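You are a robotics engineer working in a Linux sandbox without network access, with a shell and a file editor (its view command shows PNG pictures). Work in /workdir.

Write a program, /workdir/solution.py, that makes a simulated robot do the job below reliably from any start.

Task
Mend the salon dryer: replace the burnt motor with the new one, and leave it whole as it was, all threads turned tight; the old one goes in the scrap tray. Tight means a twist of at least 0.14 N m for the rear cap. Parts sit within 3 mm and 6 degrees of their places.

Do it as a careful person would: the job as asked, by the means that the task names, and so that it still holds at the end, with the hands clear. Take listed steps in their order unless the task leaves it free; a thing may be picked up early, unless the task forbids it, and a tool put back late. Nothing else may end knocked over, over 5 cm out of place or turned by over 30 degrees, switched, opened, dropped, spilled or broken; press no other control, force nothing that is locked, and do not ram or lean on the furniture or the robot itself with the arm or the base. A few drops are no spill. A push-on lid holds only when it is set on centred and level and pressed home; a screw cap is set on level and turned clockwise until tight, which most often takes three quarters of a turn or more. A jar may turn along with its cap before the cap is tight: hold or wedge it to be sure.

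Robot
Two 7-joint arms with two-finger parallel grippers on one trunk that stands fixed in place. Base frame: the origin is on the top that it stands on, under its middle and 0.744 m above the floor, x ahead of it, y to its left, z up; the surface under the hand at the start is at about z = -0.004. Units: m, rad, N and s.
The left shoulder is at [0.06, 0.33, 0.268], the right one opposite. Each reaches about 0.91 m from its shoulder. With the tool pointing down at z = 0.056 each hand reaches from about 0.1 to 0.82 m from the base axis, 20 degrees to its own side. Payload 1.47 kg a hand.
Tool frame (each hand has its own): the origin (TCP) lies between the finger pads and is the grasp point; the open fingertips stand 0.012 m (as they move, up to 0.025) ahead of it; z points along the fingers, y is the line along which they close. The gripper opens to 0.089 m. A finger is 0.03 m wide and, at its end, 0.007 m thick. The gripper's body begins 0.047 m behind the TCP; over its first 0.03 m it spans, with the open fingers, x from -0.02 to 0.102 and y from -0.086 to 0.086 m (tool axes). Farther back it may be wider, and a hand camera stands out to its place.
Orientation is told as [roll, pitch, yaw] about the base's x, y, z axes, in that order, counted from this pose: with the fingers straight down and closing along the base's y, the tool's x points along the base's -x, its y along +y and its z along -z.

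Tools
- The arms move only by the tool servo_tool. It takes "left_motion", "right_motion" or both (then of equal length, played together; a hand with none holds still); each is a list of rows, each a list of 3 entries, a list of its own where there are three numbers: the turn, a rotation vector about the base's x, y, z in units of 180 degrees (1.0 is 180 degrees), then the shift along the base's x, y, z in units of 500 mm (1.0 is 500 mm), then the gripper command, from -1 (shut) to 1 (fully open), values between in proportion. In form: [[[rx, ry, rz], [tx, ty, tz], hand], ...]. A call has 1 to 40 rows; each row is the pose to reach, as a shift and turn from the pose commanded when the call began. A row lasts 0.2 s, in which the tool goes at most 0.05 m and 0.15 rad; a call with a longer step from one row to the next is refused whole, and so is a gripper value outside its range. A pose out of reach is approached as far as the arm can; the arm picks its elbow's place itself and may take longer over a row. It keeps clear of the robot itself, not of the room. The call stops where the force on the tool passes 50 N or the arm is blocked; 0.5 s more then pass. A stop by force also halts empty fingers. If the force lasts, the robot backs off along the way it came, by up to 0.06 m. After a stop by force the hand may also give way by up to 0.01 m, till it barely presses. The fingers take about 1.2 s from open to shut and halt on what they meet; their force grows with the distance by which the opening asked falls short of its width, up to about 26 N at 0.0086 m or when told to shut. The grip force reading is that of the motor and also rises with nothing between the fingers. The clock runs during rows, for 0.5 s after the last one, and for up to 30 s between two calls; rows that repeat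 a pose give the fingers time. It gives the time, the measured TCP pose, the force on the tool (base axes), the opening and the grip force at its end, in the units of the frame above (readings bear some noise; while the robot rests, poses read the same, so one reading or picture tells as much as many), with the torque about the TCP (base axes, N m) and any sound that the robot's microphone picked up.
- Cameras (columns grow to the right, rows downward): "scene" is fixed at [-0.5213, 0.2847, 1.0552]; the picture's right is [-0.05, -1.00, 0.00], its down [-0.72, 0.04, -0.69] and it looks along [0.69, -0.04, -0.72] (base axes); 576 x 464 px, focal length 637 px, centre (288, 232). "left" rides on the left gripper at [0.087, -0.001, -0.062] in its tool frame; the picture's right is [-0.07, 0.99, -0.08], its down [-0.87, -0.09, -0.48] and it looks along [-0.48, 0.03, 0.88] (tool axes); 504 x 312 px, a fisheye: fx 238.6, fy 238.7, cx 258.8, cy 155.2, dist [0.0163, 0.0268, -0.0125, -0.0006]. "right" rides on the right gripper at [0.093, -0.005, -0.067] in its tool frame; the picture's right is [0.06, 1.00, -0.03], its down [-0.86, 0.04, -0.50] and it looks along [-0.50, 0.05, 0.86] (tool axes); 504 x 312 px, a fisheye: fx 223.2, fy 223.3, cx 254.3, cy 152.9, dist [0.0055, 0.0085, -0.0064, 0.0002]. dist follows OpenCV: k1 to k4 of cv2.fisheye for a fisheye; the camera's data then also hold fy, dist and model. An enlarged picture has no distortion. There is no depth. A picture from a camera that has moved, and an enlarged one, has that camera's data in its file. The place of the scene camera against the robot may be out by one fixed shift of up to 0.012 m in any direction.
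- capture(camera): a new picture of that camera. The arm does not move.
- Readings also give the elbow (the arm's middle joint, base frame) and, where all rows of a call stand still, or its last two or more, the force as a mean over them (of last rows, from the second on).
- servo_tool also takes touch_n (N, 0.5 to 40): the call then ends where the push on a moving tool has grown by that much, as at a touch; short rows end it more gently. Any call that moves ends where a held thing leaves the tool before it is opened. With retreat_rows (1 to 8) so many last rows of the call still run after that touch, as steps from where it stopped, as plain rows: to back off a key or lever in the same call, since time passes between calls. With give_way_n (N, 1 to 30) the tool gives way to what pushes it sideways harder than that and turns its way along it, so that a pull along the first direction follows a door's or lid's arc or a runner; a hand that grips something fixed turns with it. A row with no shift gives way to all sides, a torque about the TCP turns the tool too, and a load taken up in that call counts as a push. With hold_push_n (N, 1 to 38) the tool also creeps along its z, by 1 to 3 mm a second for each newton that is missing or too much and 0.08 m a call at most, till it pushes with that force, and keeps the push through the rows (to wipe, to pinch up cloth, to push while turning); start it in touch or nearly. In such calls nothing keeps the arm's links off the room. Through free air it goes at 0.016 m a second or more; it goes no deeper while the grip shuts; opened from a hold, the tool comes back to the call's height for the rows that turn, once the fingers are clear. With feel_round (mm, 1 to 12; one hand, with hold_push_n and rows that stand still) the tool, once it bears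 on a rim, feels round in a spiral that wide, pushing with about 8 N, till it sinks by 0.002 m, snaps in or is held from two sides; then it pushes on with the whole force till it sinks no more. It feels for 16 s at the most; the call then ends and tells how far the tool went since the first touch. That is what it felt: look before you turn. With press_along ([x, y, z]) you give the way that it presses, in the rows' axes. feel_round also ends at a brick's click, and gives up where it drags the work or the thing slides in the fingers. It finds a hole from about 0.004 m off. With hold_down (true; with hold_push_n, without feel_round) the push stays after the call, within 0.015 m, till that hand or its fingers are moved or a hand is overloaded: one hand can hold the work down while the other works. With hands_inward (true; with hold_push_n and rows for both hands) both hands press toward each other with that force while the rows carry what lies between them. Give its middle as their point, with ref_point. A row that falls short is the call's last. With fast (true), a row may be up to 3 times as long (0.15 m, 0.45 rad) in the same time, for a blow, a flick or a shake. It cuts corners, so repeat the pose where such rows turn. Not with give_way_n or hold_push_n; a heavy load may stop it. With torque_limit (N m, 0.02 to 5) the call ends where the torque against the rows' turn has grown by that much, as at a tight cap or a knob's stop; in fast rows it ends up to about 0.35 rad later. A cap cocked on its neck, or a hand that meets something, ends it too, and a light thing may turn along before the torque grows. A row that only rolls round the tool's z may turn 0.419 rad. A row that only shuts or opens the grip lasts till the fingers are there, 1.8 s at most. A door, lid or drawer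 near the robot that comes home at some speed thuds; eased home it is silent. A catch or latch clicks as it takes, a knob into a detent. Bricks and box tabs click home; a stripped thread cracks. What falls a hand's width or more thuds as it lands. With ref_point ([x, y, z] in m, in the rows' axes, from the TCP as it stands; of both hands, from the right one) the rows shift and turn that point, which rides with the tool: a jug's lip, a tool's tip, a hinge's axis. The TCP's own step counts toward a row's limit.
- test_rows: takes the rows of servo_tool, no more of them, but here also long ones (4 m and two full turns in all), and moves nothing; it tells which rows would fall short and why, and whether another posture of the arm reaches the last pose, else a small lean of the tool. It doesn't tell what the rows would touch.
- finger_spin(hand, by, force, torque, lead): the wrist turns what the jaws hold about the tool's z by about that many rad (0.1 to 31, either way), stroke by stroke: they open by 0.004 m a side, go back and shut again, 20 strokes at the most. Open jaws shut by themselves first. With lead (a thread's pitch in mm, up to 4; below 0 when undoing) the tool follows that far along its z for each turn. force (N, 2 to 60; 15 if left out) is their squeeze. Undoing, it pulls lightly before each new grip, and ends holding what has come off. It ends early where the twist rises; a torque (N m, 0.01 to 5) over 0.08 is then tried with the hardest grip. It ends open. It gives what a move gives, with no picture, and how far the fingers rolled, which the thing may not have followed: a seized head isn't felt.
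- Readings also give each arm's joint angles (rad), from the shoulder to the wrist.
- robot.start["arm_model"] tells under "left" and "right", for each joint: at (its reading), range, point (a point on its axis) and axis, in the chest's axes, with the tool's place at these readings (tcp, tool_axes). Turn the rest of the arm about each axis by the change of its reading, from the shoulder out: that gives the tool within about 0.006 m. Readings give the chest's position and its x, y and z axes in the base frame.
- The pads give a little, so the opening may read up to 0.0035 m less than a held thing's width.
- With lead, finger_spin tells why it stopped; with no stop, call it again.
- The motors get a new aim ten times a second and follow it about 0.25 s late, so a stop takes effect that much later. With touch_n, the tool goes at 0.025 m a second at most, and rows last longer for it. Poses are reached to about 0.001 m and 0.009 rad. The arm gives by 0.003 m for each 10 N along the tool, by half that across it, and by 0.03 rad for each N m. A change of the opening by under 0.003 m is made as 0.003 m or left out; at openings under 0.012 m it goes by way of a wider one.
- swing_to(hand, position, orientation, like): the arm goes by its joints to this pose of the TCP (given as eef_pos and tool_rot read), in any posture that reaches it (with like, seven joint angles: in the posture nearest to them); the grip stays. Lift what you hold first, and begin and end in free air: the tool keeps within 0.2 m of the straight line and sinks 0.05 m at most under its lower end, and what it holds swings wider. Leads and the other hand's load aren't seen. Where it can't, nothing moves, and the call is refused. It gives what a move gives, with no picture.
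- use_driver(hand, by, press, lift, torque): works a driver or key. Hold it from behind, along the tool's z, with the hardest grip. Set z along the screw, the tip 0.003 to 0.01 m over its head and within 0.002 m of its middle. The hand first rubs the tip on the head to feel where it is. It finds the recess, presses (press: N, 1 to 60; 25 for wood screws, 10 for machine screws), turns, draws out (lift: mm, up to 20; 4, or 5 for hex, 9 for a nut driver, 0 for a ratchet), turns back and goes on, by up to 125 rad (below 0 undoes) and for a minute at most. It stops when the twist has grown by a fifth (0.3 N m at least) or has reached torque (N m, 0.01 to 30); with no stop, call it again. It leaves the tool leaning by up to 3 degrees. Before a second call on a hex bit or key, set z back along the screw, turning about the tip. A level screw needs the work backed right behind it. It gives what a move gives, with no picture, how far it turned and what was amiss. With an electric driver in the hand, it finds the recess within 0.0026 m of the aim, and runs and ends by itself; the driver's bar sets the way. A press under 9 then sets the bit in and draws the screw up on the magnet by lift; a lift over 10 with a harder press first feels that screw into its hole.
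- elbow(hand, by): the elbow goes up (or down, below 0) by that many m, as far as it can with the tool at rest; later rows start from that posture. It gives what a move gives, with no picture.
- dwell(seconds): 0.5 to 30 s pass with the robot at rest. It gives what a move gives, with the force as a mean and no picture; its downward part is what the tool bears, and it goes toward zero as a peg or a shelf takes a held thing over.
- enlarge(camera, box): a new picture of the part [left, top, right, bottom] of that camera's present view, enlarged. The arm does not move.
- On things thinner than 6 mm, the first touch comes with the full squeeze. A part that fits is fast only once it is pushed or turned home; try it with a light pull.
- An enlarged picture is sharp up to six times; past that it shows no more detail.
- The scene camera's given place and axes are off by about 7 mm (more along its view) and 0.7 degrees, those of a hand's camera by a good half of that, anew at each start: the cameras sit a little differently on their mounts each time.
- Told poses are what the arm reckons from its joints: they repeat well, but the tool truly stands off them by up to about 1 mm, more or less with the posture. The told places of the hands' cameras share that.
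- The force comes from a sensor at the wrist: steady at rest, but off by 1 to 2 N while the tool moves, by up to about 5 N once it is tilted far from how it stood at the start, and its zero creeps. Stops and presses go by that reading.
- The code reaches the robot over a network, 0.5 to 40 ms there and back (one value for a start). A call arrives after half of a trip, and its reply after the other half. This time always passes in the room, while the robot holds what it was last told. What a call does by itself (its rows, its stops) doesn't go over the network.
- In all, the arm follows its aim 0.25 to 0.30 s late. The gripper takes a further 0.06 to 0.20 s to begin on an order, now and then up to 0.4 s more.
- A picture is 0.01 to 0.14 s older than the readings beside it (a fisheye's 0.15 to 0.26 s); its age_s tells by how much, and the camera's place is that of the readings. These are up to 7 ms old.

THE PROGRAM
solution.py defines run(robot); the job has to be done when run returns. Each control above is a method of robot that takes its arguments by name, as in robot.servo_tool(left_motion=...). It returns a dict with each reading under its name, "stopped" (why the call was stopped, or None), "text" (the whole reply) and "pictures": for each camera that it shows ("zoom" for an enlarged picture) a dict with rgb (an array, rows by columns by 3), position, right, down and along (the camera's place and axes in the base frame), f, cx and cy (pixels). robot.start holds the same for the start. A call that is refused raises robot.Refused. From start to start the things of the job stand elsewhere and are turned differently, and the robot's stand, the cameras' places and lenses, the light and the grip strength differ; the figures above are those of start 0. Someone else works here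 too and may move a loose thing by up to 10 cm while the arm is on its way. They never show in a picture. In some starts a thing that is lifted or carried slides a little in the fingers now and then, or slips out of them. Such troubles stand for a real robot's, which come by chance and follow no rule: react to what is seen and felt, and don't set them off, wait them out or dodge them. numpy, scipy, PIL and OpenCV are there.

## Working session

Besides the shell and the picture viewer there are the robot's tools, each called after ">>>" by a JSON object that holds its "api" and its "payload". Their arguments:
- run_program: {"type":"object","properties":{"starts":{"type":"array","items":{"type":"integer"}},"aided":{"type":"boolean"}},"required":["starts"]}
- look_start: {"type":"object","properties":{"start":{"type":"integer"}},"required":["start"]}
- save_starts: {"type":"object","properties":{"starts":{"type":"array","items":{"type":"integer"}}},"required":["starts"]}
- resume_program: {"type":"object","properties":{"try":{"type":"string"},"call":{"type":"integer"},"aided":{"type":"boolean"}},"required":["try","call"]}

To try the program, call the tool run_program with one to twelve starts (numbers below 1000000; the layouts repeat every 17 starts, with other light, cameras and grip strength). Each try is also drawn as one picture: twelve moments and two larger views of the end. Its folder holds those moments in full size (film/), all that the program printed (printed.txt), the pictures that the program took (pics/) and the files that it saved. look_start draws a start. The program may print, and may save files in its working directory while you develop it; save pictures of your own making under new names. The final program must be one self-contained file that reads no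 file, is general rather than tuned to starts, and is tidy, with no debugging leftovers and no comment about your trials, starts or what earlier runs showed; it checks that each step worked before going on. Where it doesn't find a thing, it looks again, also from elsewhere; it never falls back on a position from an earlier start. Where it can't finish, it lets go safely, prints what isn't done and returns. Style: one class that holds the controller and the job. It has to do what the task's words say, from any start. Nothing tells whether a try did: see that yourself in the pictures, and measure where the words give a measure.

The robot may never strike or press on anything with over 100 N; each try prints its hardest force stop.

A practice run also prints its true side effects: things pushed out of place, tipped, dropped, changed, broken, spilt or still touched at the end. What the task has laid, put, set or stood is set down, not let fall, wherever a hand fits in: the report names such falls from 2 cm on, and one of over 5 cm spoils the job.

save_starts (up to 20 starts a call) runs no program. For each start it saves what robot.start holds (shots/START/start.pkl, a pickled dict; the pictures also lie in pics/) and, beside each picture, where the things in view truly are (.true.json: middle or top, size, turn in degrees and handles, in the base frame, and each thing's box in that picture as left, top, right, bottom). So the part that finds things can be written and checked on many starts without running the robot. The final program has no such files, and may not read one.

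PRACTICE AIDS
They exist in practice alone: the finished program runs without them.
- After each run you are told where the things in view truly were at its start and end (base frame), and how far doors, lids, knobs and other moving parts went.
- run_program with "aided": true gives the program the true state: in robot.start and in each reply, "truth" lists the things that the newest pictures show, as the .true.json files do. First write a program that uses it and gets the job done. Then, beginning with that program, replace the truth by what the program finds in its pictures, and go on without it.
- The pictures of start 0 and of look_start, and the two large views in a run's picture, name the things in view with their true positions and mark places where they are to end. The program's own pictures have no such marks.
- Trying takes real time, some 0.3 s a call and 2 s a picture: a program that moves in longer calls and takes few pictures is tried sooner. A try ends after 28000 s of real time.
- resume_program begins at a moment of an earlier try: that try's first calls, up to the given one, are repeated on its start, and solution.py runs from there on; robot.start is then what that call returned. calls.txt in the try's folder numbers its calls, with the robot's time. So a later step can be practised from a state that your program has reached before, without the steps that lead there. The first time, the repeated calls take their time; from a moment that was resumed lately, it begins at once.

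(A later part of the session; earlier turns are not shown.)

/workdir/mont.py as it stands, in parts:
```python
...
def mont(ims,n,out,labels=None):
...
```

View /workdir/view/a.png

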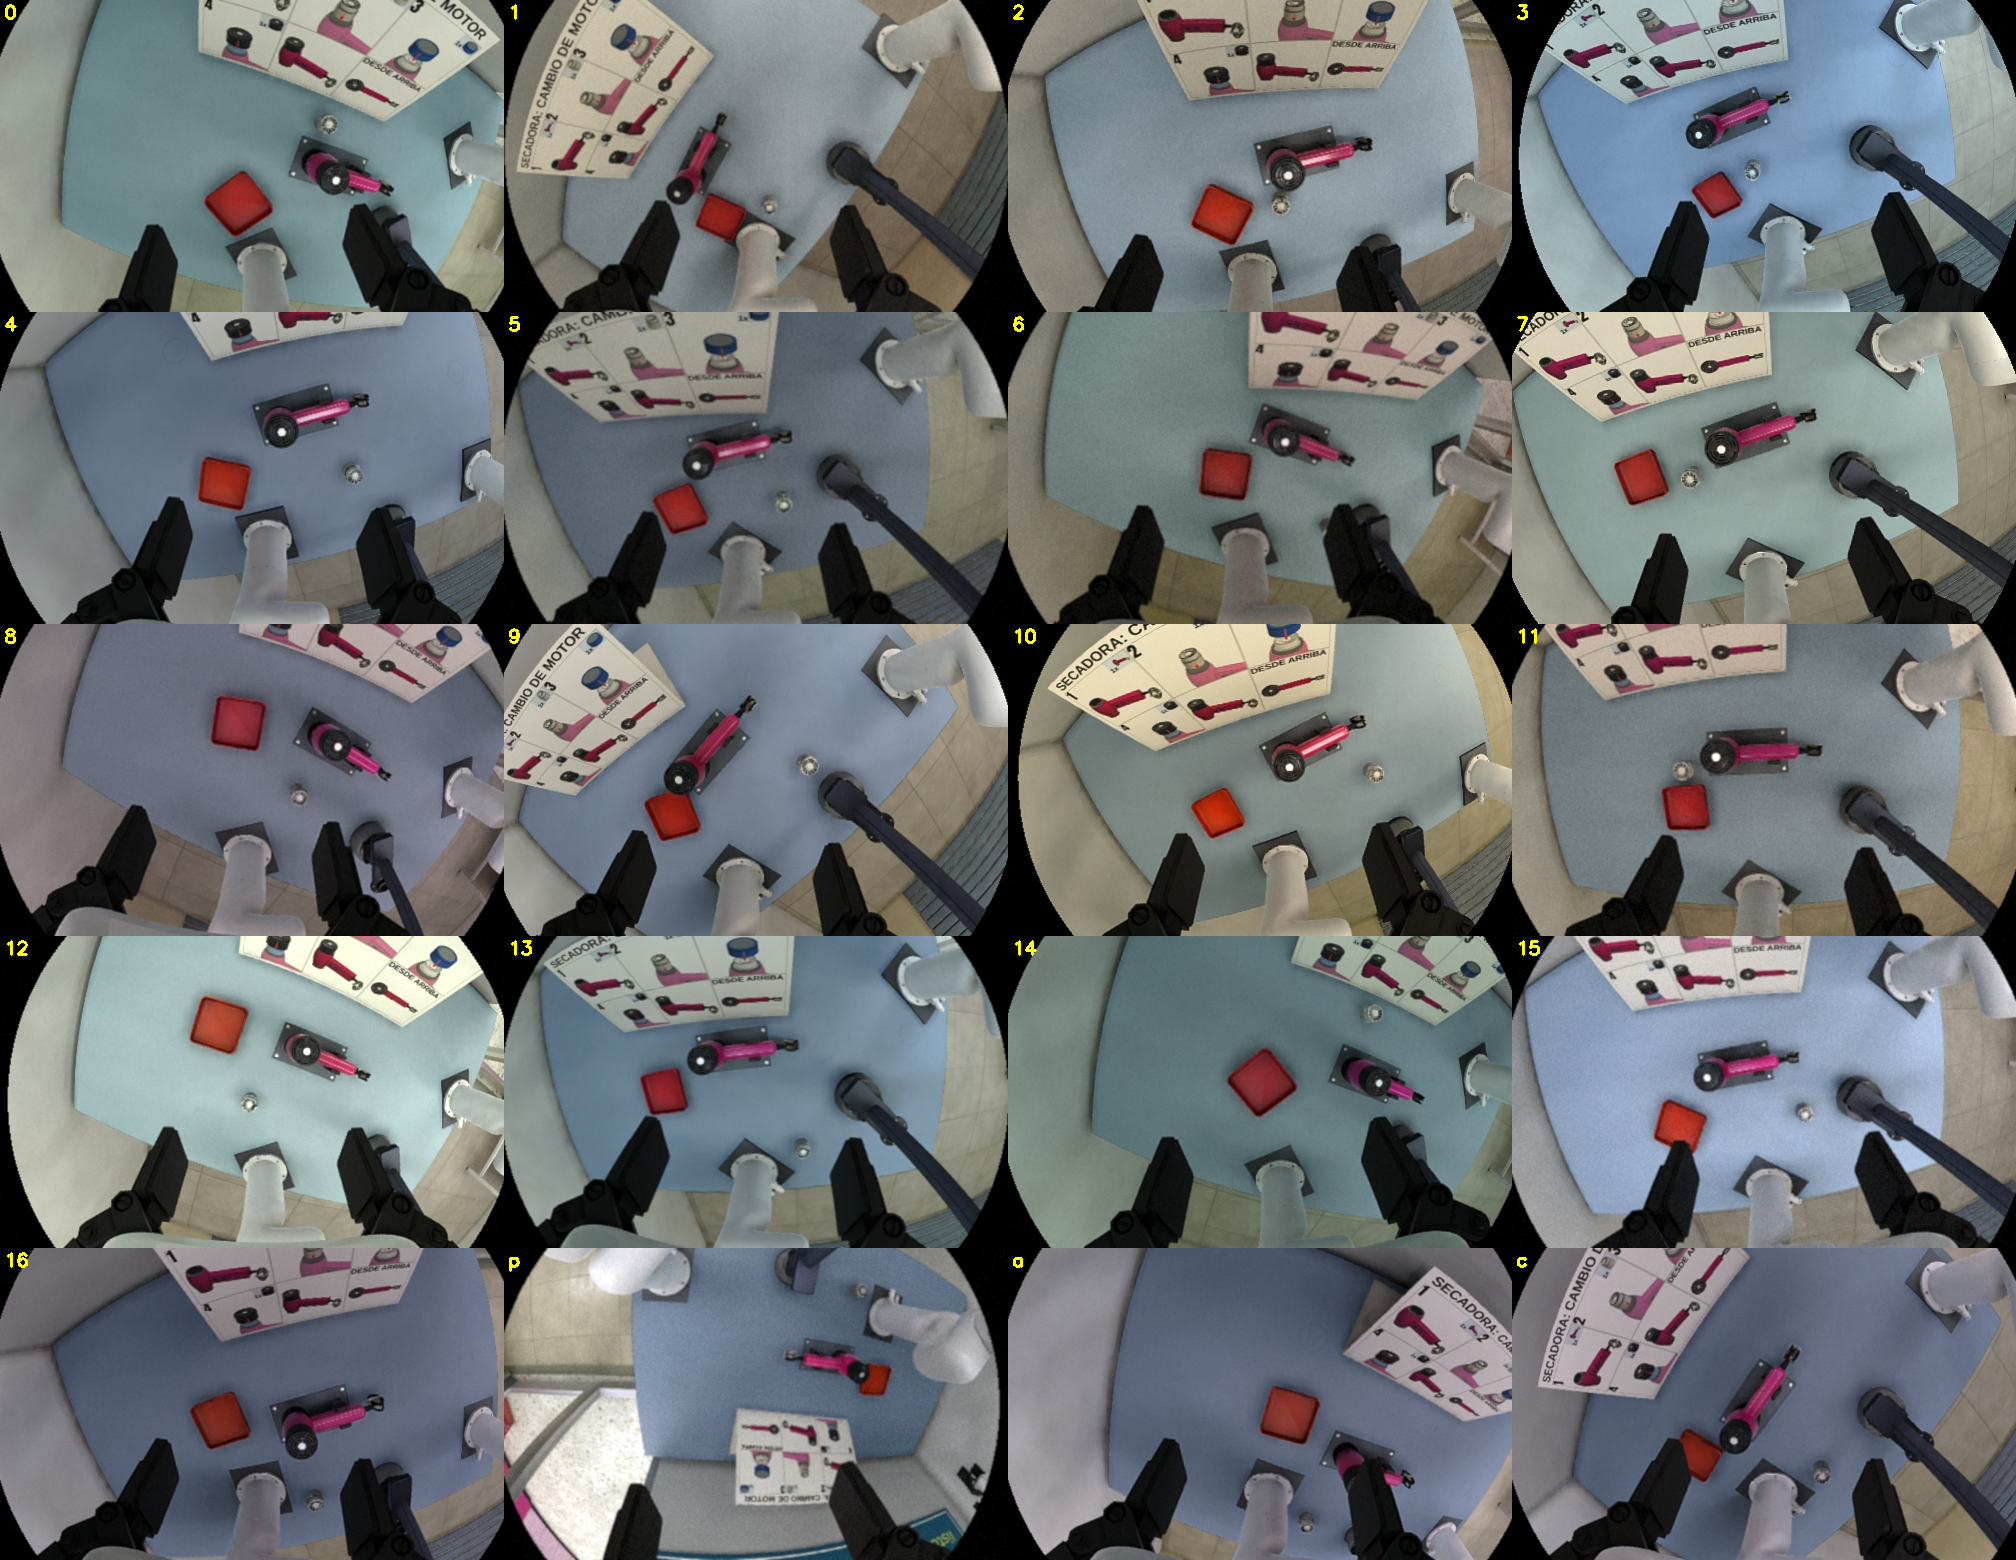

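```bash
cd /workdir && ls && ls dev data runs && cat dev/xbase.py && cat dev/x2.py
```

```text
data
dev
lay.py
mont.py
pics
pics.py
runs
shots
solution.py
start0
topd.py
view
zooms.py
data:
a0.pkl
a1.pkl
a10.pkl
a11.pkl
a12.pkl
a13.pkl
a14.pkl
a15.pkl
a16.pkl
a2.pkl
a3.pkl
a4.pkl
a5.pkl
a6.pkl
a7.pkl
a8.pkl
a9.pkl

dev:
x1.py
x2.py
xbase.py

runs:
002_start1
003_start11
005_start4
006_start4
007_start4
008_start16
009_start2
010_start2
010_start3
010_start5
010_start6
010_start9
011_start3
012_start3
013_start3
014_start3
015_start0
015_start1
015_start2
015_start3
015_start4
015_start5
015_start6
015_start7
015_start8
016_start10
016_start11
016_start12
016_start13
016_start14
016_start15
016_start16
016_start9
import numpy as np, cv2, pickle, time
from scipy.spatial.transform import Rotation as Rot
np.set_printoptions(precision=4,suppress=True,linewidth=200)
DOWN=np.diag([-1.,1,-1])
def ori(yaw,pitch=0.): return Rot.from_euler('xyz',[0,pitch,yaw]).as_matrix()@DOWN
def project(p,X):
    X=np.asarray(X,float)-p['position']
    x,y,z=X@p['right'],X@p['down'],X@p['along']
    if p.get('model')=='fisheye':
        r=np.hypot(x,y)+1e-12; t=np.arctan2(r,z); k=p['dist']
        d=t*(1+k[0]*t**2+k[1]*t**4+k[2]*t**6+k[3]*t**8)
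        return np.stack([p['cx']+p['f']*d*x/r,p['cy']+p['fy']*d*y/r],-1)
    return np.stack([p['cx']+p['f']*x/z,p['cy']+p['f']*y/z],-1)
class X:
    def __init__(s,robot):
        s.robot=robot; s.r=robot.start; s.grip={'left':1.,'right':1.}; s.T={}
        s.upd(robot.start); s.cp={};s.cR={}
        for h in s.grip: s.sync(h)
    def sync(s,h): s.cp[h]=s.pos(h); s.cR[h]=s.R(h)
    def upd(s,r):
        if 'left_eef_pos' in r: s.r=r
        for t in r.get('truth',[]): s.T[t['name']]=t
        return r
    def pos(s,h): return np.array(s.r[h+'_eef_pos'])
    def R(s,h): return Rot.from_euler('xyz',s.r[h+'_tool_rot']).as_matrix()@DOWN
    def show(s,h,tag):
        r=s.r
        extra=[l for l in r['text'].split('\n') if not l.startswith(('left_','right_','chest','time'))]
        print(tag,'t',r['time'],'p',r[h+'_eef_pos'],'err',np.round(1000*(s.pos(h)-s.cp[h]),1),'rot',r[h+'_tool_rot'],'F',r[h+'_ft_force'],'T',r[h+'_ft_torque'],'gap',r[h+'_finger_gap'],r[h+'_gripper_force'],[('TOUCH' if 'changed by as much' in e else e[:200]) for e in extra if 'joints allow' not in e])
    def rows(s,h,d,rv,g,step=0.045,hold=0):
        n=max(1,int(np.ceil(max(np.linalg.norm(d)/step,np.linalg.norm(rv)/0.14))))
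        rows=[[list(map(float,rv*k/n/np.pi)),list(map(float,d*k/n/0.5)),float(g)] for k in range(1,n+1)]
        return rows+[rows[-1]]*hold
    def rel(s,h,d=(0,0,0),rv=(0,0,0),g=None,step=0.045,hold=0,tag='',**kw):
        if g is not None: s.grip[h]=g
        s.upd(s.robot.servo_tool(**{h+'_motion':s.rows(h,np.array(d,float),np.array(rv,float),s.grip[h],step,hold)},**kw))
        s.cp[h]=s.cp[h]+d; s.cR[h]=Rot.from_rotvec(rv).as_matrix()@s.cR[h]
        if s.r['stopped'] or 'hold_push_n' in kw or 'give_way_n' in kw: s.sync(h)
        if tag is not None: s.show(h,tag)
        return s.r
    def go(s,h,p,R=None,**kw):
        rv=np.zeros(3) if R is None else Rot.from_matrix(R@s.cR[h].T).as_rotvec()
        return s.rel(h,np.array(p)-s.cp[h],rv,**kw)
    def test(s,h,poses):
        rows=[[list(map(float,Rot.from_matrix(R@s.R(h).T).as_rotvec()/np.pi)),list(map(float,(np.array(p)-s.pos(h))/0.5)),1] for p,R in poses]
        return s.robot.test_rows(**{h+'_motion':rows})['text']
    def cap(s,c): return s.upd(s.robot.capture(camera=c))['pictures'][c]
    def zoom(s,c,P,rad,pic=None):
        pic=pic or s.cap(c)
        u=project(pic,P); w=pic['f']*rad/np.linalg.norm(np.array(P)-pic['position'])
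        H,W=pic['rgb'].shape[:2]
        box=[max(0,u[0]-w),max(0,u[1]-w),min(W,u[0]+w),min(H,u[1]+w)]
        return s.upd(s.robot.enlarge(camera=c,box=[int(b) for b in box]))['pictures']['zoom']
    def tr(s,*names):
        for n in names:
            t=s.T.get(n)
            if t: print('   TRUE',n,t['centre'],t['size'],t['yaw'],t['tilt'],t['foot_top_z'])
SH={'left':np.array([0.06,0.33]),'right':np.array([0.06,-0.33])}
def polar_path(x,h,p,psi,tilt=0,n=6,zt=0.2):
    p0=x.cp[h];e=Rot.from_matrix(x.cR[h]@DOWN).as_euler('xyz')
    d0=p0[:2]-SH[h];d1=np.array(p[:2])-SH[h]
    a0,a1=np.arctan2(d0[1],d0[0]),np.arctan2(d1[1],d1[0])
    s0=np.array([np.linalg.norm(d0),a0,p0[2],(e[2]-a0)%(2*np.pi),e[1]]);s1=np.array([np.linalg.norm(d1),a1,zt,psi,tilt])
    out=[]
    for k in range(1,n+1):
        r,a,z,ps,t=s0+(s1-s0)*k/n
        out.append((np.array([*(SH[h]+r*np.array([np.cos(a),np.sin(a)])),z]),ori(a+ps,t)))
    out.append((np.array(p),out[-1][1]))
    return out
class Arm:
    def __init__(s,m,chest):
        s.at=np.array(m['at']);s.lim=np.array(m['range']);s.pt=np.array(m['point'])+chest;s.ax=np.array(m['axis']);s.ax/=np.linalg.norm(s.ax,axis=1)[:,None]
        s.tcp=np.array(m['tcp'])+chest;s.R=np.array(m['tool_axes']).T
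    def fk(s,q):
        R=np.eye(3);t=np.zeros(3);P=[];A=[]
        for p,a,M in zip(s.pt,s.ax,Rot.from_rotvec(s.ax*(np.array(q)-s.at)[:,None]).as_matrix()):
            P.append(R@p+t);A.append(R@a);t=t+R@(p-M@p);R=R@M
        return R@s.tcp+t,R@s.R,np.array(P),np.array(A)
    def ik(s,p,R):
        d=np.array(p)-s.pt[0];az=np.arctan2(d[1],d[0])
        q=np.array([az*s.ax[0,2],-0.2,0,2.2,0,1.1,0])
        _,R0,_,A=s.fk(q); q[6]=Rot.from_matrix(R@R0.T).as_rotvec()@A[6]
        for i in range(60):
            t,R0,P,A=s.fk(q)
            e=np.r_[p-t,0.3*Rot.from_matrix(R@R0.T).as_rotvec(),-0.3*q[2]]
            if np.abs(e).max()<1e-5: q[6]=(q[6]+np.pi)%(2*np.pi)-np.pi; return q
            J=np.vstack([np.cross(A,t-P).T,0.3*A.T,0.3*np.eye(7)[2]])
            dq=np.linalg.solve(J.T@J+1e-5*np.eye(7),J.T@e); q+=dq*min(1,0.4/np.abs(dq).max())
        return None
def swing(x,h,p,R,tag='swing'):
    a=Arm(x.robot.start['arm_model'][h],np.array([0,0,0.268]));q=a.ik(np.array(p),R)
    t0=time.time()
    x.upd(x.robot.swing_to(hand=h,position=list(map(float,p)),orientation=list(map(float,Rot.from_matrix(R@DOWN).as_euler('xyz'))),like=list(map(float,q))))
    x.cp[h]=np.array(p,float);x.cR[h]=R
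    if tag: x.show(h,tag);print('   like',q,'got',x.r[h+'_joint angles'],round(time.time()-t0,1))
def azim(h,p): d=np.array(p[:2])-SH[h]; return np.arctan2(d[1],d[0])
def roll(x,h,a,dz=0,step=0.4,tag='roll',**kw):
    n=int(np.ceil(abs(a)/step))
    rows=[[[0,0,a*k/n/np.pi],[0,0,dz*k/n/0.5],x.grip[h]] for k in range(1,n+1)]
    x.upd(x.robot.servo_tool(**{h+'_motion':rows},**kw))
    x.cp[h]=x.cp[h]+[0,0,dz];x.cR[h]=Rot.from_rotvec([0,0,a]).as_matrix()@x.cR[h]
    if x.r['stopped'] or 'hold_push_n' in kw: x.sync(h)
    if tag: x.show(h,tag); print('    ',x.r[h+'_joint angles'])
def run(robot):
    x=X(robot);h='left';D=[]
    def rec(tag,hand,pic): D.append(dict(tag=tag,hand=hand,pic=pic,p=x.pos(hand),R=x.R(hand),T=dict(x.T)))
    try:
        x.rel('right',(0,0,0.45-x.pos('right')[2]),tag=None)
        swing(x,'right',[0.195,-0.157,0.55],ori(0.2),tag=None)
        x.rel(h,(0,0,0.42-x.pos(h)[2]),tag=None)
        rec('park','right',x.cap('right'))
        for az in (0.3,-0.35,-1.0):
            swing(x,h,[*(SH[h]+0.32*np.array([np.cos(az),np.sin(az)])),0.42],ori(az+np.pi,0.3),tag=None)
            p=x.cap(h);rec('survey',h,p)
            for n in ('rear cap','new motor'):
                t=x.T[n]
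                try: rec('far '+n,h,x.zoom(h,[*t['centre'][:2],t['foot_top_z'][1]],0.06,p))
                except Exception as e: print(e)
        t=x.T['rear cap'];c=np.array([*t['centre'][:2],t['foot_top_z'][1]])
        for psi,dz in ((np.pi,0.17),(np.pi-2.1,0.05),(np.pi,0.05),(np.pi+2.1,0.05)):
            swing(x,h,c+[0,0,dz],ori(azim(h,c)+psi),tag=None);robot.dwell(seconds=0.5)
            p=x.cap(h);rec('wide',h,p);rec('cap',h,x.zoom(h,c,0.045,p))
        x.rel(h,g=-1,tag=None);x.rel(h,(0,0,-0.04),touch_n=3,step=0.002,tag='touch');print(c)
        x.rel(h,(0,0,0.08),g=0.6,tag=None)
        t=x.T['new motor'];c=np.array([*t['centre'][:2],t['foot_top_z'][1]])
        r=np.linalg.norm(c[:2]-SH[h])
        for psi in ([np.pi] if r<0.19 else [5.9,4.7,np.pi] if r>0.3 else [np.pi,4.7]):
            R=ori(azim(h,c)+psi,-0.35 if r<0.19 else 0)
            try: swing(x,h,c-R[:,2]*0.17,R,tag=None)
            except robot.Refused as e: print(psi,e);continue
            t=x.test(h,[(c+[0,0,0.005],R)]);print(psi,t)
            if 'every' in t:
                x.go(h,c-R[:,2]*0.06,tag=None,hold=2);p=x.cap(h);rec('wide',h,p);rec('motor',h,x.zoom(h,c,0.045,p));break
    finally:
        pickle.dump(D,open('data.pkl','wb'))
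```

```bash
cd /workdir && cat mont.py pics.py zooms.py lay.py topd.py; cat dev/x1.py
```

```text
import sys,pickle,numpy as np,cv2
from PIL import Image
def mont(ims,n,out,labels=None):
    h=max(i.shape[0] for i in ims);w=max(i.shape[1] for i in ims)
    r=(len(ims)+n-1)//n
    M=np.zeros((r*h,n*w,3),np.uint8)
    for k,i in enumerate(ims):
        i=np.ascontiguousarray(i).copy()
        if labels is not None: cv2.putText(i,str(labels[k]),(4,18),0,0.6,(255,255,0),2)
        M[k//n*h:k//n*h+i.shape[0],k%n*w:k%n*w+i.shape[1]]=i
    Image.fromarray(M).save(out)
if __name__=='__main__':
    for cam in ['scene','right','left']:
        for a,rng in enumerate([range(0,9),range(9,17)]):
            mont([pickle.load(open(f'shots/{s}/start.pkl','rb'))['pictures'][cam]['rgb'] for s in rng],3,f'view/m_{cam}{a}.png',list(rng))
import sys,glob
from mont import *
import os
run=sorted(glob.glob('runs/*'))[-1] if sys.argv[1]=='last' else glob.glob(f'runs/{sys.argv[1]}*')[0]
f=sorted(glob.glob(run+'/pics/*.png'))
f=[x for x in f if not os.path.basename(x).startswith('000')]
if len(sys.argv)>2 and sys.argv[2]!='all':
    sel=eval(sys.argv[2]); f=[x for x in f if int(os.path.basename(x)[:3]) in sel]
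sc=float(sys.argv[3]) if len(sys.argv)>3 else 1
n=int(sys.argv[4]) if len(sys.argv)>4 else 3
ims=[cv2.resize(np.array(Image.open(x).convert('RGB')),None,fx=sc,fy=sc,interpolation=cv2.INTER_AREA) for x in f]
mont(ims,n,'view/a.png',[os.path.basename(x)[:-4] for x in f]); print(run,len(f))
import glob,sys
from mont import *
run=sorted(glob.glob('runs/*'))[-1] if sys.argv[1]=='last' else glob.glob(f'runs/{sys.argv[1]}')[0]
f=sorted(glob.glob(run+'/pics/*zoom.png'))
f=eval('f'+sys.argv[2]) if len(sys.argv)>2 else f
sc=float(sys.argv[3]) if len(sys.argv)>3 else .7
mont([cv2.resize(np.array(Image.open(x).convert('RGB')),None,fx=sc,fy=sc,interpolation=cv2.INTER_AREA) for x in f],min(len(f),int(3.2/sc)),'view/a.png',[x[-12:-9] for x in f])
import pickle,json,glob,os,numpy as np
def truth(s):
    T={}
    for f in glob.glob(f'shots/{s}/pics/*.true.json'):
        for t in json.load(open(f))['things']: T[t['name']]=t
    return T
if __name__=='__main__':
  for s in sorted(map(int,os.listdir('shots')),key=lambda s:(s%17,s)):
    T=truth(s)
    g=lambda n:(T[n]['centre'][:2],T[n]['yaw']) if n in T else None
    print(s%17,s,'cap',g('rear cap')[0],T['salon dryer']['yaw'],T['salon dryer']['size'][0],'mot',g('new motor'),T.get('new motor',{}).get('tilt'),'tray',g('scrap tray'),'leaf',g('leaflet'),T['leaflet']['foot_top_z'])
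import sys;sys.path.insert(0,'dev')
from xbase import *
from mont import *
from lay import truth
ims=[]
res=0.005
xs=np.arange(1.1,-0.4,-res);ys=np.arange(1.1,-0.8,-res)
G=np.stack(np.meshgrid(xs,ys,indexing='ij')+(np.zeros((len(xs),len(ys))),),-1)
px=lambda p:(int((1.1-p[1])/res),int((1.1-p[0])/res))
for s in range(17):
    d=pickle.load(open(f'shots/{s}/start.pkl','rb'))
    out=np.zeros(G.shape,np.uint8)
    for c in ['left','right','scene']:
        p=d['pictures'][c];u=project(p,G).astype(np.float32)
        im=cv2.remap(p['rgb'],u[...,0],u[...,1],1)
        m=cv2.remap(np.ones(p['rgb'].shape[:2],np.uint8),u[...,0],u[...,1],0)>0
        out[m]=im[m]
    for q in [(0.06,0.33),(0.06,-0.33),(0,0)]: cv2.circle(out,px(q),12,(255,255,0),1)
    for h in ['left','right']: cv2.circle(out,px(d[h+'_eef_pos']),4,(0,255,0),-1)
    t=truth(s)['leaflet'];a=np.radians(t['yaw']);e=np.array([np.cos(a),np.sin(a)]);n=np.array([-e[1],e[0]])
    cv2.polylines(out,[np.array([px(np.array(t['centre'][:2])+e*i*t['size'][0]/2+n*j*t['size'][1]/2) for i,j in[(1,1),(1,-1),(-1,-1),(-1,1)]])],True,(255,0,0),1)
    ims.append(out)
mont(ims,5,'view/a.png',range(17))
def run(robot):
    x=X(robot);h='left';x.grip[h]=-1;x.cap(h);x.cap('scene')
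    c=np.array([0.3563,0.1451]);R=x.cR[h]
    def sh(t): print(t,np.round((x.pos(h)-[*c,0])*1000,1),x.r['left_ft_force'],x.r['left_ft_torque'],(x.r['stopped'] or '')[28:90],[l for l in x.r['text'].split('\n') if 'sound' in l or 'heard' in l])
    for d in [(0.003,0),(0.002,0),(0.0012,0),(-0.003,0),(-0.002,0),(-0.0012,0),(0,0.002),(0,0.0012),(0,-0.002),(0,-0.0012),(0,0)]:
        x.go(h,[*(c+d),0.156],tag=None);sh('at')
        x.go(h,[*(c+d),0.146],touch_n=6,step=0.002,tag=None);sh('   in')
        x.rel(h,(0,0,0.156-x.cp[h][2]),tag=None)
    x.go(h,[*c,0.115],touch_n=15,step=0.003,tag=None);sh('home');x.tr('new motor','salon dryer')
    x.rel(h,hold=8,hold_push_n=15,tag=None);sh('push');x.tr('new motor')
    x.rel(h,g=0.6,tag=None);sh('open');x.rel(h,(0,0,0.06),tag=None);x.sync(h);x.tr('new motor','salon dryer')
    def fetch(n,p,dz):
        swing(x,h,[*p,0.18],ori(azim(h,p)+np.pi+1.),tag=None);x.cap(h);t=x.T[n]
        x.go(h,[*t['centre'][:2],0.07],tag=None);x.go(h,[*t['centre'][:2],t['foot_top_z'][1]+dz],touch_n=5,tag=None);x.rel(h,g=-1,tag=None);x.rel(h,(0,0,0.15),tag=None)
        swing(x,h,[*c,0.18],R,tag=None)
    fetch('lint filter',[0.42,0.52],0.005)
    x.go(h,[*c,0.145],tag=None);x.tr('lint filter')
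    for d in [(0.004,0),(0.003,0),(0.002,0),(0.001,0),(-0.003,0),(-0.002,0),(-0.001,0),(0,0)]:
        x.go(h,[*(c+d),0.143],tag=None);sh('at')
        x.go(h,[*(c+d),0.118],touch_n=7,step=0.003,tag=None);sh('   in');x.tr('lint filter')
        if d[0]: x.rel(h,(0,0,0.143-x.cp[h][2]),tag=None)
    x.rel(h,g=0.7,tag=None);sh('open');x.rel(h,(0,0,0.06),tag=None);x.sync(h);x.tr('lint filter','salon dryer')
    fetch('rear cap',[0.42,0.42],-0.006)
    roll(x,h,1.0,tag=None)
    x.go(h,[*c,0.15],tag=None)
    x.go(h,[*c,0.11],touch_n=5,step=0.003,tag=None);sh('   in');x.tr('rear cap')
    x.rel(h,hold=4,hold_push_n=4,tag=None);sh('push');x.tr('rear cap')
    for k in range(3):
        for i in range(4):
            roll(x,h,-1.2,step=0.14,tag=None,hold_push_n=4,torque_limit=0.12);sh('turn');x.tr('rear cap')
            if x.r['stopped']: break
        if x.r['stopped']: break
        x.rel(h,g=0.7,tag=None);roll(x,h,4.8,tag=None);x.rel(h,g=-1,tag=None)
    for i in range(14):
        x.rel(h,rv=(0,0,-0.05),hold=3,tag=None);sh('tight');print('     ',x.T['rear cap']['yaw'],x.T['salon dryer']['yaw'],x.r['left_tool_rot'][2])
    print(' '*1600)
```

View /workdir/start0/pics/000_scene.png

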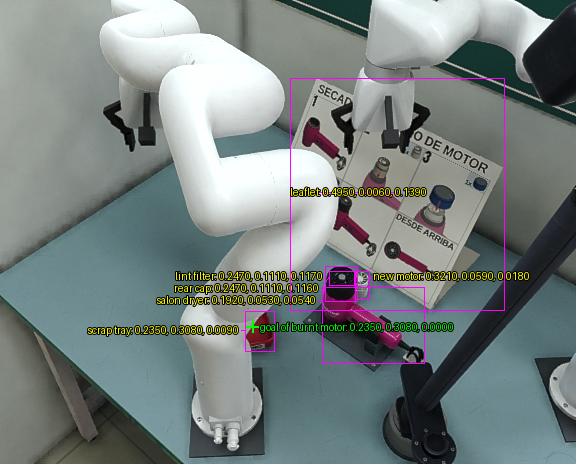

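```bash
cd /workdir && cat > /tmp/v.py <<'E'
import sys;sys.path.insert(0,'/workdir')
from mont import *
ims=[pickle.load(open(f'shots/{s}/start.pkl','rb'))['pictures']['scene']['rgb'] for s in [1,6,9,13,16,14]]
mont(ims,3,'view/a.png',[1,6,9,13,16,14])
D=pickle.load(open('data/a3.pkl','rb'))
for d in D: print(d['tag'],d['pic']['rgb'].shape,d['p'])
print({k:v for k,v in D[1]['pic'].items() if k!='rgb'})
for k,v in D[-1]['T'].items(): print(v)
s=pickle.load(open(f'shots/3/start.pkl','rb'));print(s.keys());print(s['arm_model'])
mont([cv2.resize(d['pic']['rgb'],None,fx=.75,fy=.75) for d in D],5,'view/b.png',[d['tag'] for d in D])
E
python /tmp/v.py
```

```text
park (312, 504, 3) [ 0.1958 -0.1568  0.5499]
survey (312, 504, 3) [0.3654 0.425  0.4195]
far rear cap (504, 504, 3) [0.3654 0.425  0.4195]
far new motor (504, 504, 3) [0.3654 0.425  0.4195]
survey (312, 504, 3) [0.3605 0.2194 0.4199]
far rear cap (504, 504, 3) [0.3605 0.2194 0.4199]
far new motor (504, 504, 3) [0.3605 0.2194 0.4199]
survey (312, 504, 3) [0.2324 0.06   0.4198]
far rear cap (504, 504, 3) [0.2324 0.06   0.4198]
far new motor (504, 504, 3) [0.2324 0.06   0.4198]
wide (312, 504, 3) [0.3561 0.1455 0.2957]
cap (504, 504, 3) [0.3561 0.1455 0.2957]
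wide (312, 504, 3) [0.3559 0.1444 0.1758]
cap (504, 504, 3) [0.3559 0.1444 0.1758]
wide (312, 504, 3) [0.3561 0.1448 0.1756]
cap (504, 504, 3) [0.3561 0.1448 0.1756]
wide (312, 504, 3) [0.3561 0.1448 0.176 ]
cap (504, 504, 3) [0.3561 0.1448 0.176 ]
wide (312, 504, 3) [0.2259 0.1951 0.0958]
motor (504, 504, 3) [0.2259 0.1951 0.0958]
{'position': array([0.4263, 0.4486, 0.505 ]), 'right': array([ 0.2419, -0.97  , -0.0235]), 'down': array([-0.9248, -0.2378,  0.2971]), 'along': array([-0.2938, -0.0501, -0.9546]), 'f': 214.6, 'cx': 258.7, 'cy': 158.2, 'fy': 214.7, 'dist': array([ 0.0337,  0.0116, -0.0057, -0.0004]), 'model': 'fisheye', 'age_s': 0.194}
{'name': 'new motor', 'centre': [0.226, 0.195, 0.014], 'size': [0.04, 0.04, 0.043], 'yaw': 29.0, 'tilt': 0, 'foot_top_z': [-0.007, 0.036]}
{'name': 'lint filter', 'centre': [0.356, 0.145, 0.109], 'size': [0.045, 0.045, 0.02], 'yaw': -128.0, 'tilt': 0, 'foot_top_z': [0.099, 0.119]}
{'name': 'rear cap', 'centre': [0.356, 0.145, 0.108], 'size': [0.055, 0.055, 0.035], 'yaw': -10.0, 'tilt': 0, 'foot_top_z': [0.091, 0.126]}
{'name': 'scrap', 'top': [0.274, 0.311, -0.003], 'size': [0.097, 0.097], 'yaw': -120.0}
{'name': 'leaflet', 'centre': [0.514, -0.002, 0.131], 'size': [0.437, 0.2, 0.276], 'yaw': -139.0, 'tilt': 0, 'foot_top_z': [-0.007, 0.269]}
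{'name': 'salon dryer', 'centre': [0.309, 0.085, 0.048], 'size': [0.214, 0.061, 0.101], 'yaw': -128.0, 'tilt': 0, 'foot_top_z': [-0.003, 0.099]}
{'name': 'scrap tray', 'centre': [0.274, 0.311, 0.005], 'size': [0.103, 0.103, 0.025], 'yaw': -120.0, 'tilt': 0, 'foot_top_z': [-0.007, 0.018]}
dict_keys(['stopped', 'text', 'time', 'left_eef_pos', 'left_tool_rot', 'left_ft_force', 'left_ft_torque', 'left_finger_gap', 'left_gripper_force', 'left_joint angles', 'left_elbow', 'right_eef_pos', 'right_tool_rot', 'right_ft_force', 'right_ft_torque', 'right_finger_gap', 'right_gripper_force', 'right_joint angles', 'right_elbow', 'chest position', 'chest axes', 'pictures', 'arm_model'])
{'left': {'at': [-1.03323, -0.32899, 0.37699, 2.04169, 0.12078, 1.40883, 2.44782], 'range': [[-3.05433, 3.05433], [-2.02458, 2.05949], [-3.05433, 3.05433], [-0.05236, 3.15905], [-3.05433, 3.05433], [-1.65806, 3.10669], [-3.05433, 3.05433]], 'point': [[0.06, 0.33, 0.0], [0.06, 0.33, 0.0], [0.0115, 0.2487, 0.2773], [0.0518, 0.2785, 0.2931], [0.3271, 0.4955, 0.3136], [0.3271, 0.4955, 0.3136], [0.3855, 0.5441, 0.2166]], 'axis': [[0.0, 0.0, -1.0], [-0.8589, 0.5121, 0.0], [0.1654, 0.2775, -0.9464], [-0.6201, 0.7754, 0.119], [-0.7584, -0.6314, 0.1617], [-0.6398, 0.7686, 0.0001], [0.0003, 0.0002, 1.0]], 'slides': [False, False, False, False, False, False, False], 'tcp': [0.3854, 0.5441, 0.0668], 'tool_axes': [[-1.0, -0.0005, 0.0003], [-0.0005, 1.0, -0.0002], [-0.0003, -0.0002, -1.0]]}, 'right': {'at': [0.56269, 0.17925, 0.16441, 1.5769, -0.03089, 1.38701, -2.41065], 'range': [[-3.05433, 3.05433], [-2.02458, 2.05949], [-3.05433, 3.05433], [-0.05236, 3.15905], [-3.05433, 3.05433], [-1.65806, 3.10669], [-3.05433, 3.05433]], 'point': [[0.06, -0.33, 0.0], [0.06, -0.33, 0.0], [0.1042, -0.3021, 0.2883], [0.1427, -0.2677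, 0.2791], [0.4057, -0.0354, 0.293], [0.4057, -0.0354, 0.293], [0.4625, 0.0153, 0.1961]], 'axis': [[0.0, 0.0, 1.0], [-0.5335, 0.8458, 0.0], [0.1508, 0.0951, 0.984], [-0.6625, 0.7485, 0.0292], [0.7328, 0.6557, -0.1818], [-0.667, 0.7451, -0.0011], [0.0016, -0.0001, -1.0]], 'slides': [False, False, False, False, False, False, False], 'tcp': [0.4627, 0.0152, 0.0463], 'tool_axes': [[-1.0, 0.0007, -0.0016], [0.0007, 1.0, -0.0001], [0.0016, -0.0001, -1.0]]}}
```

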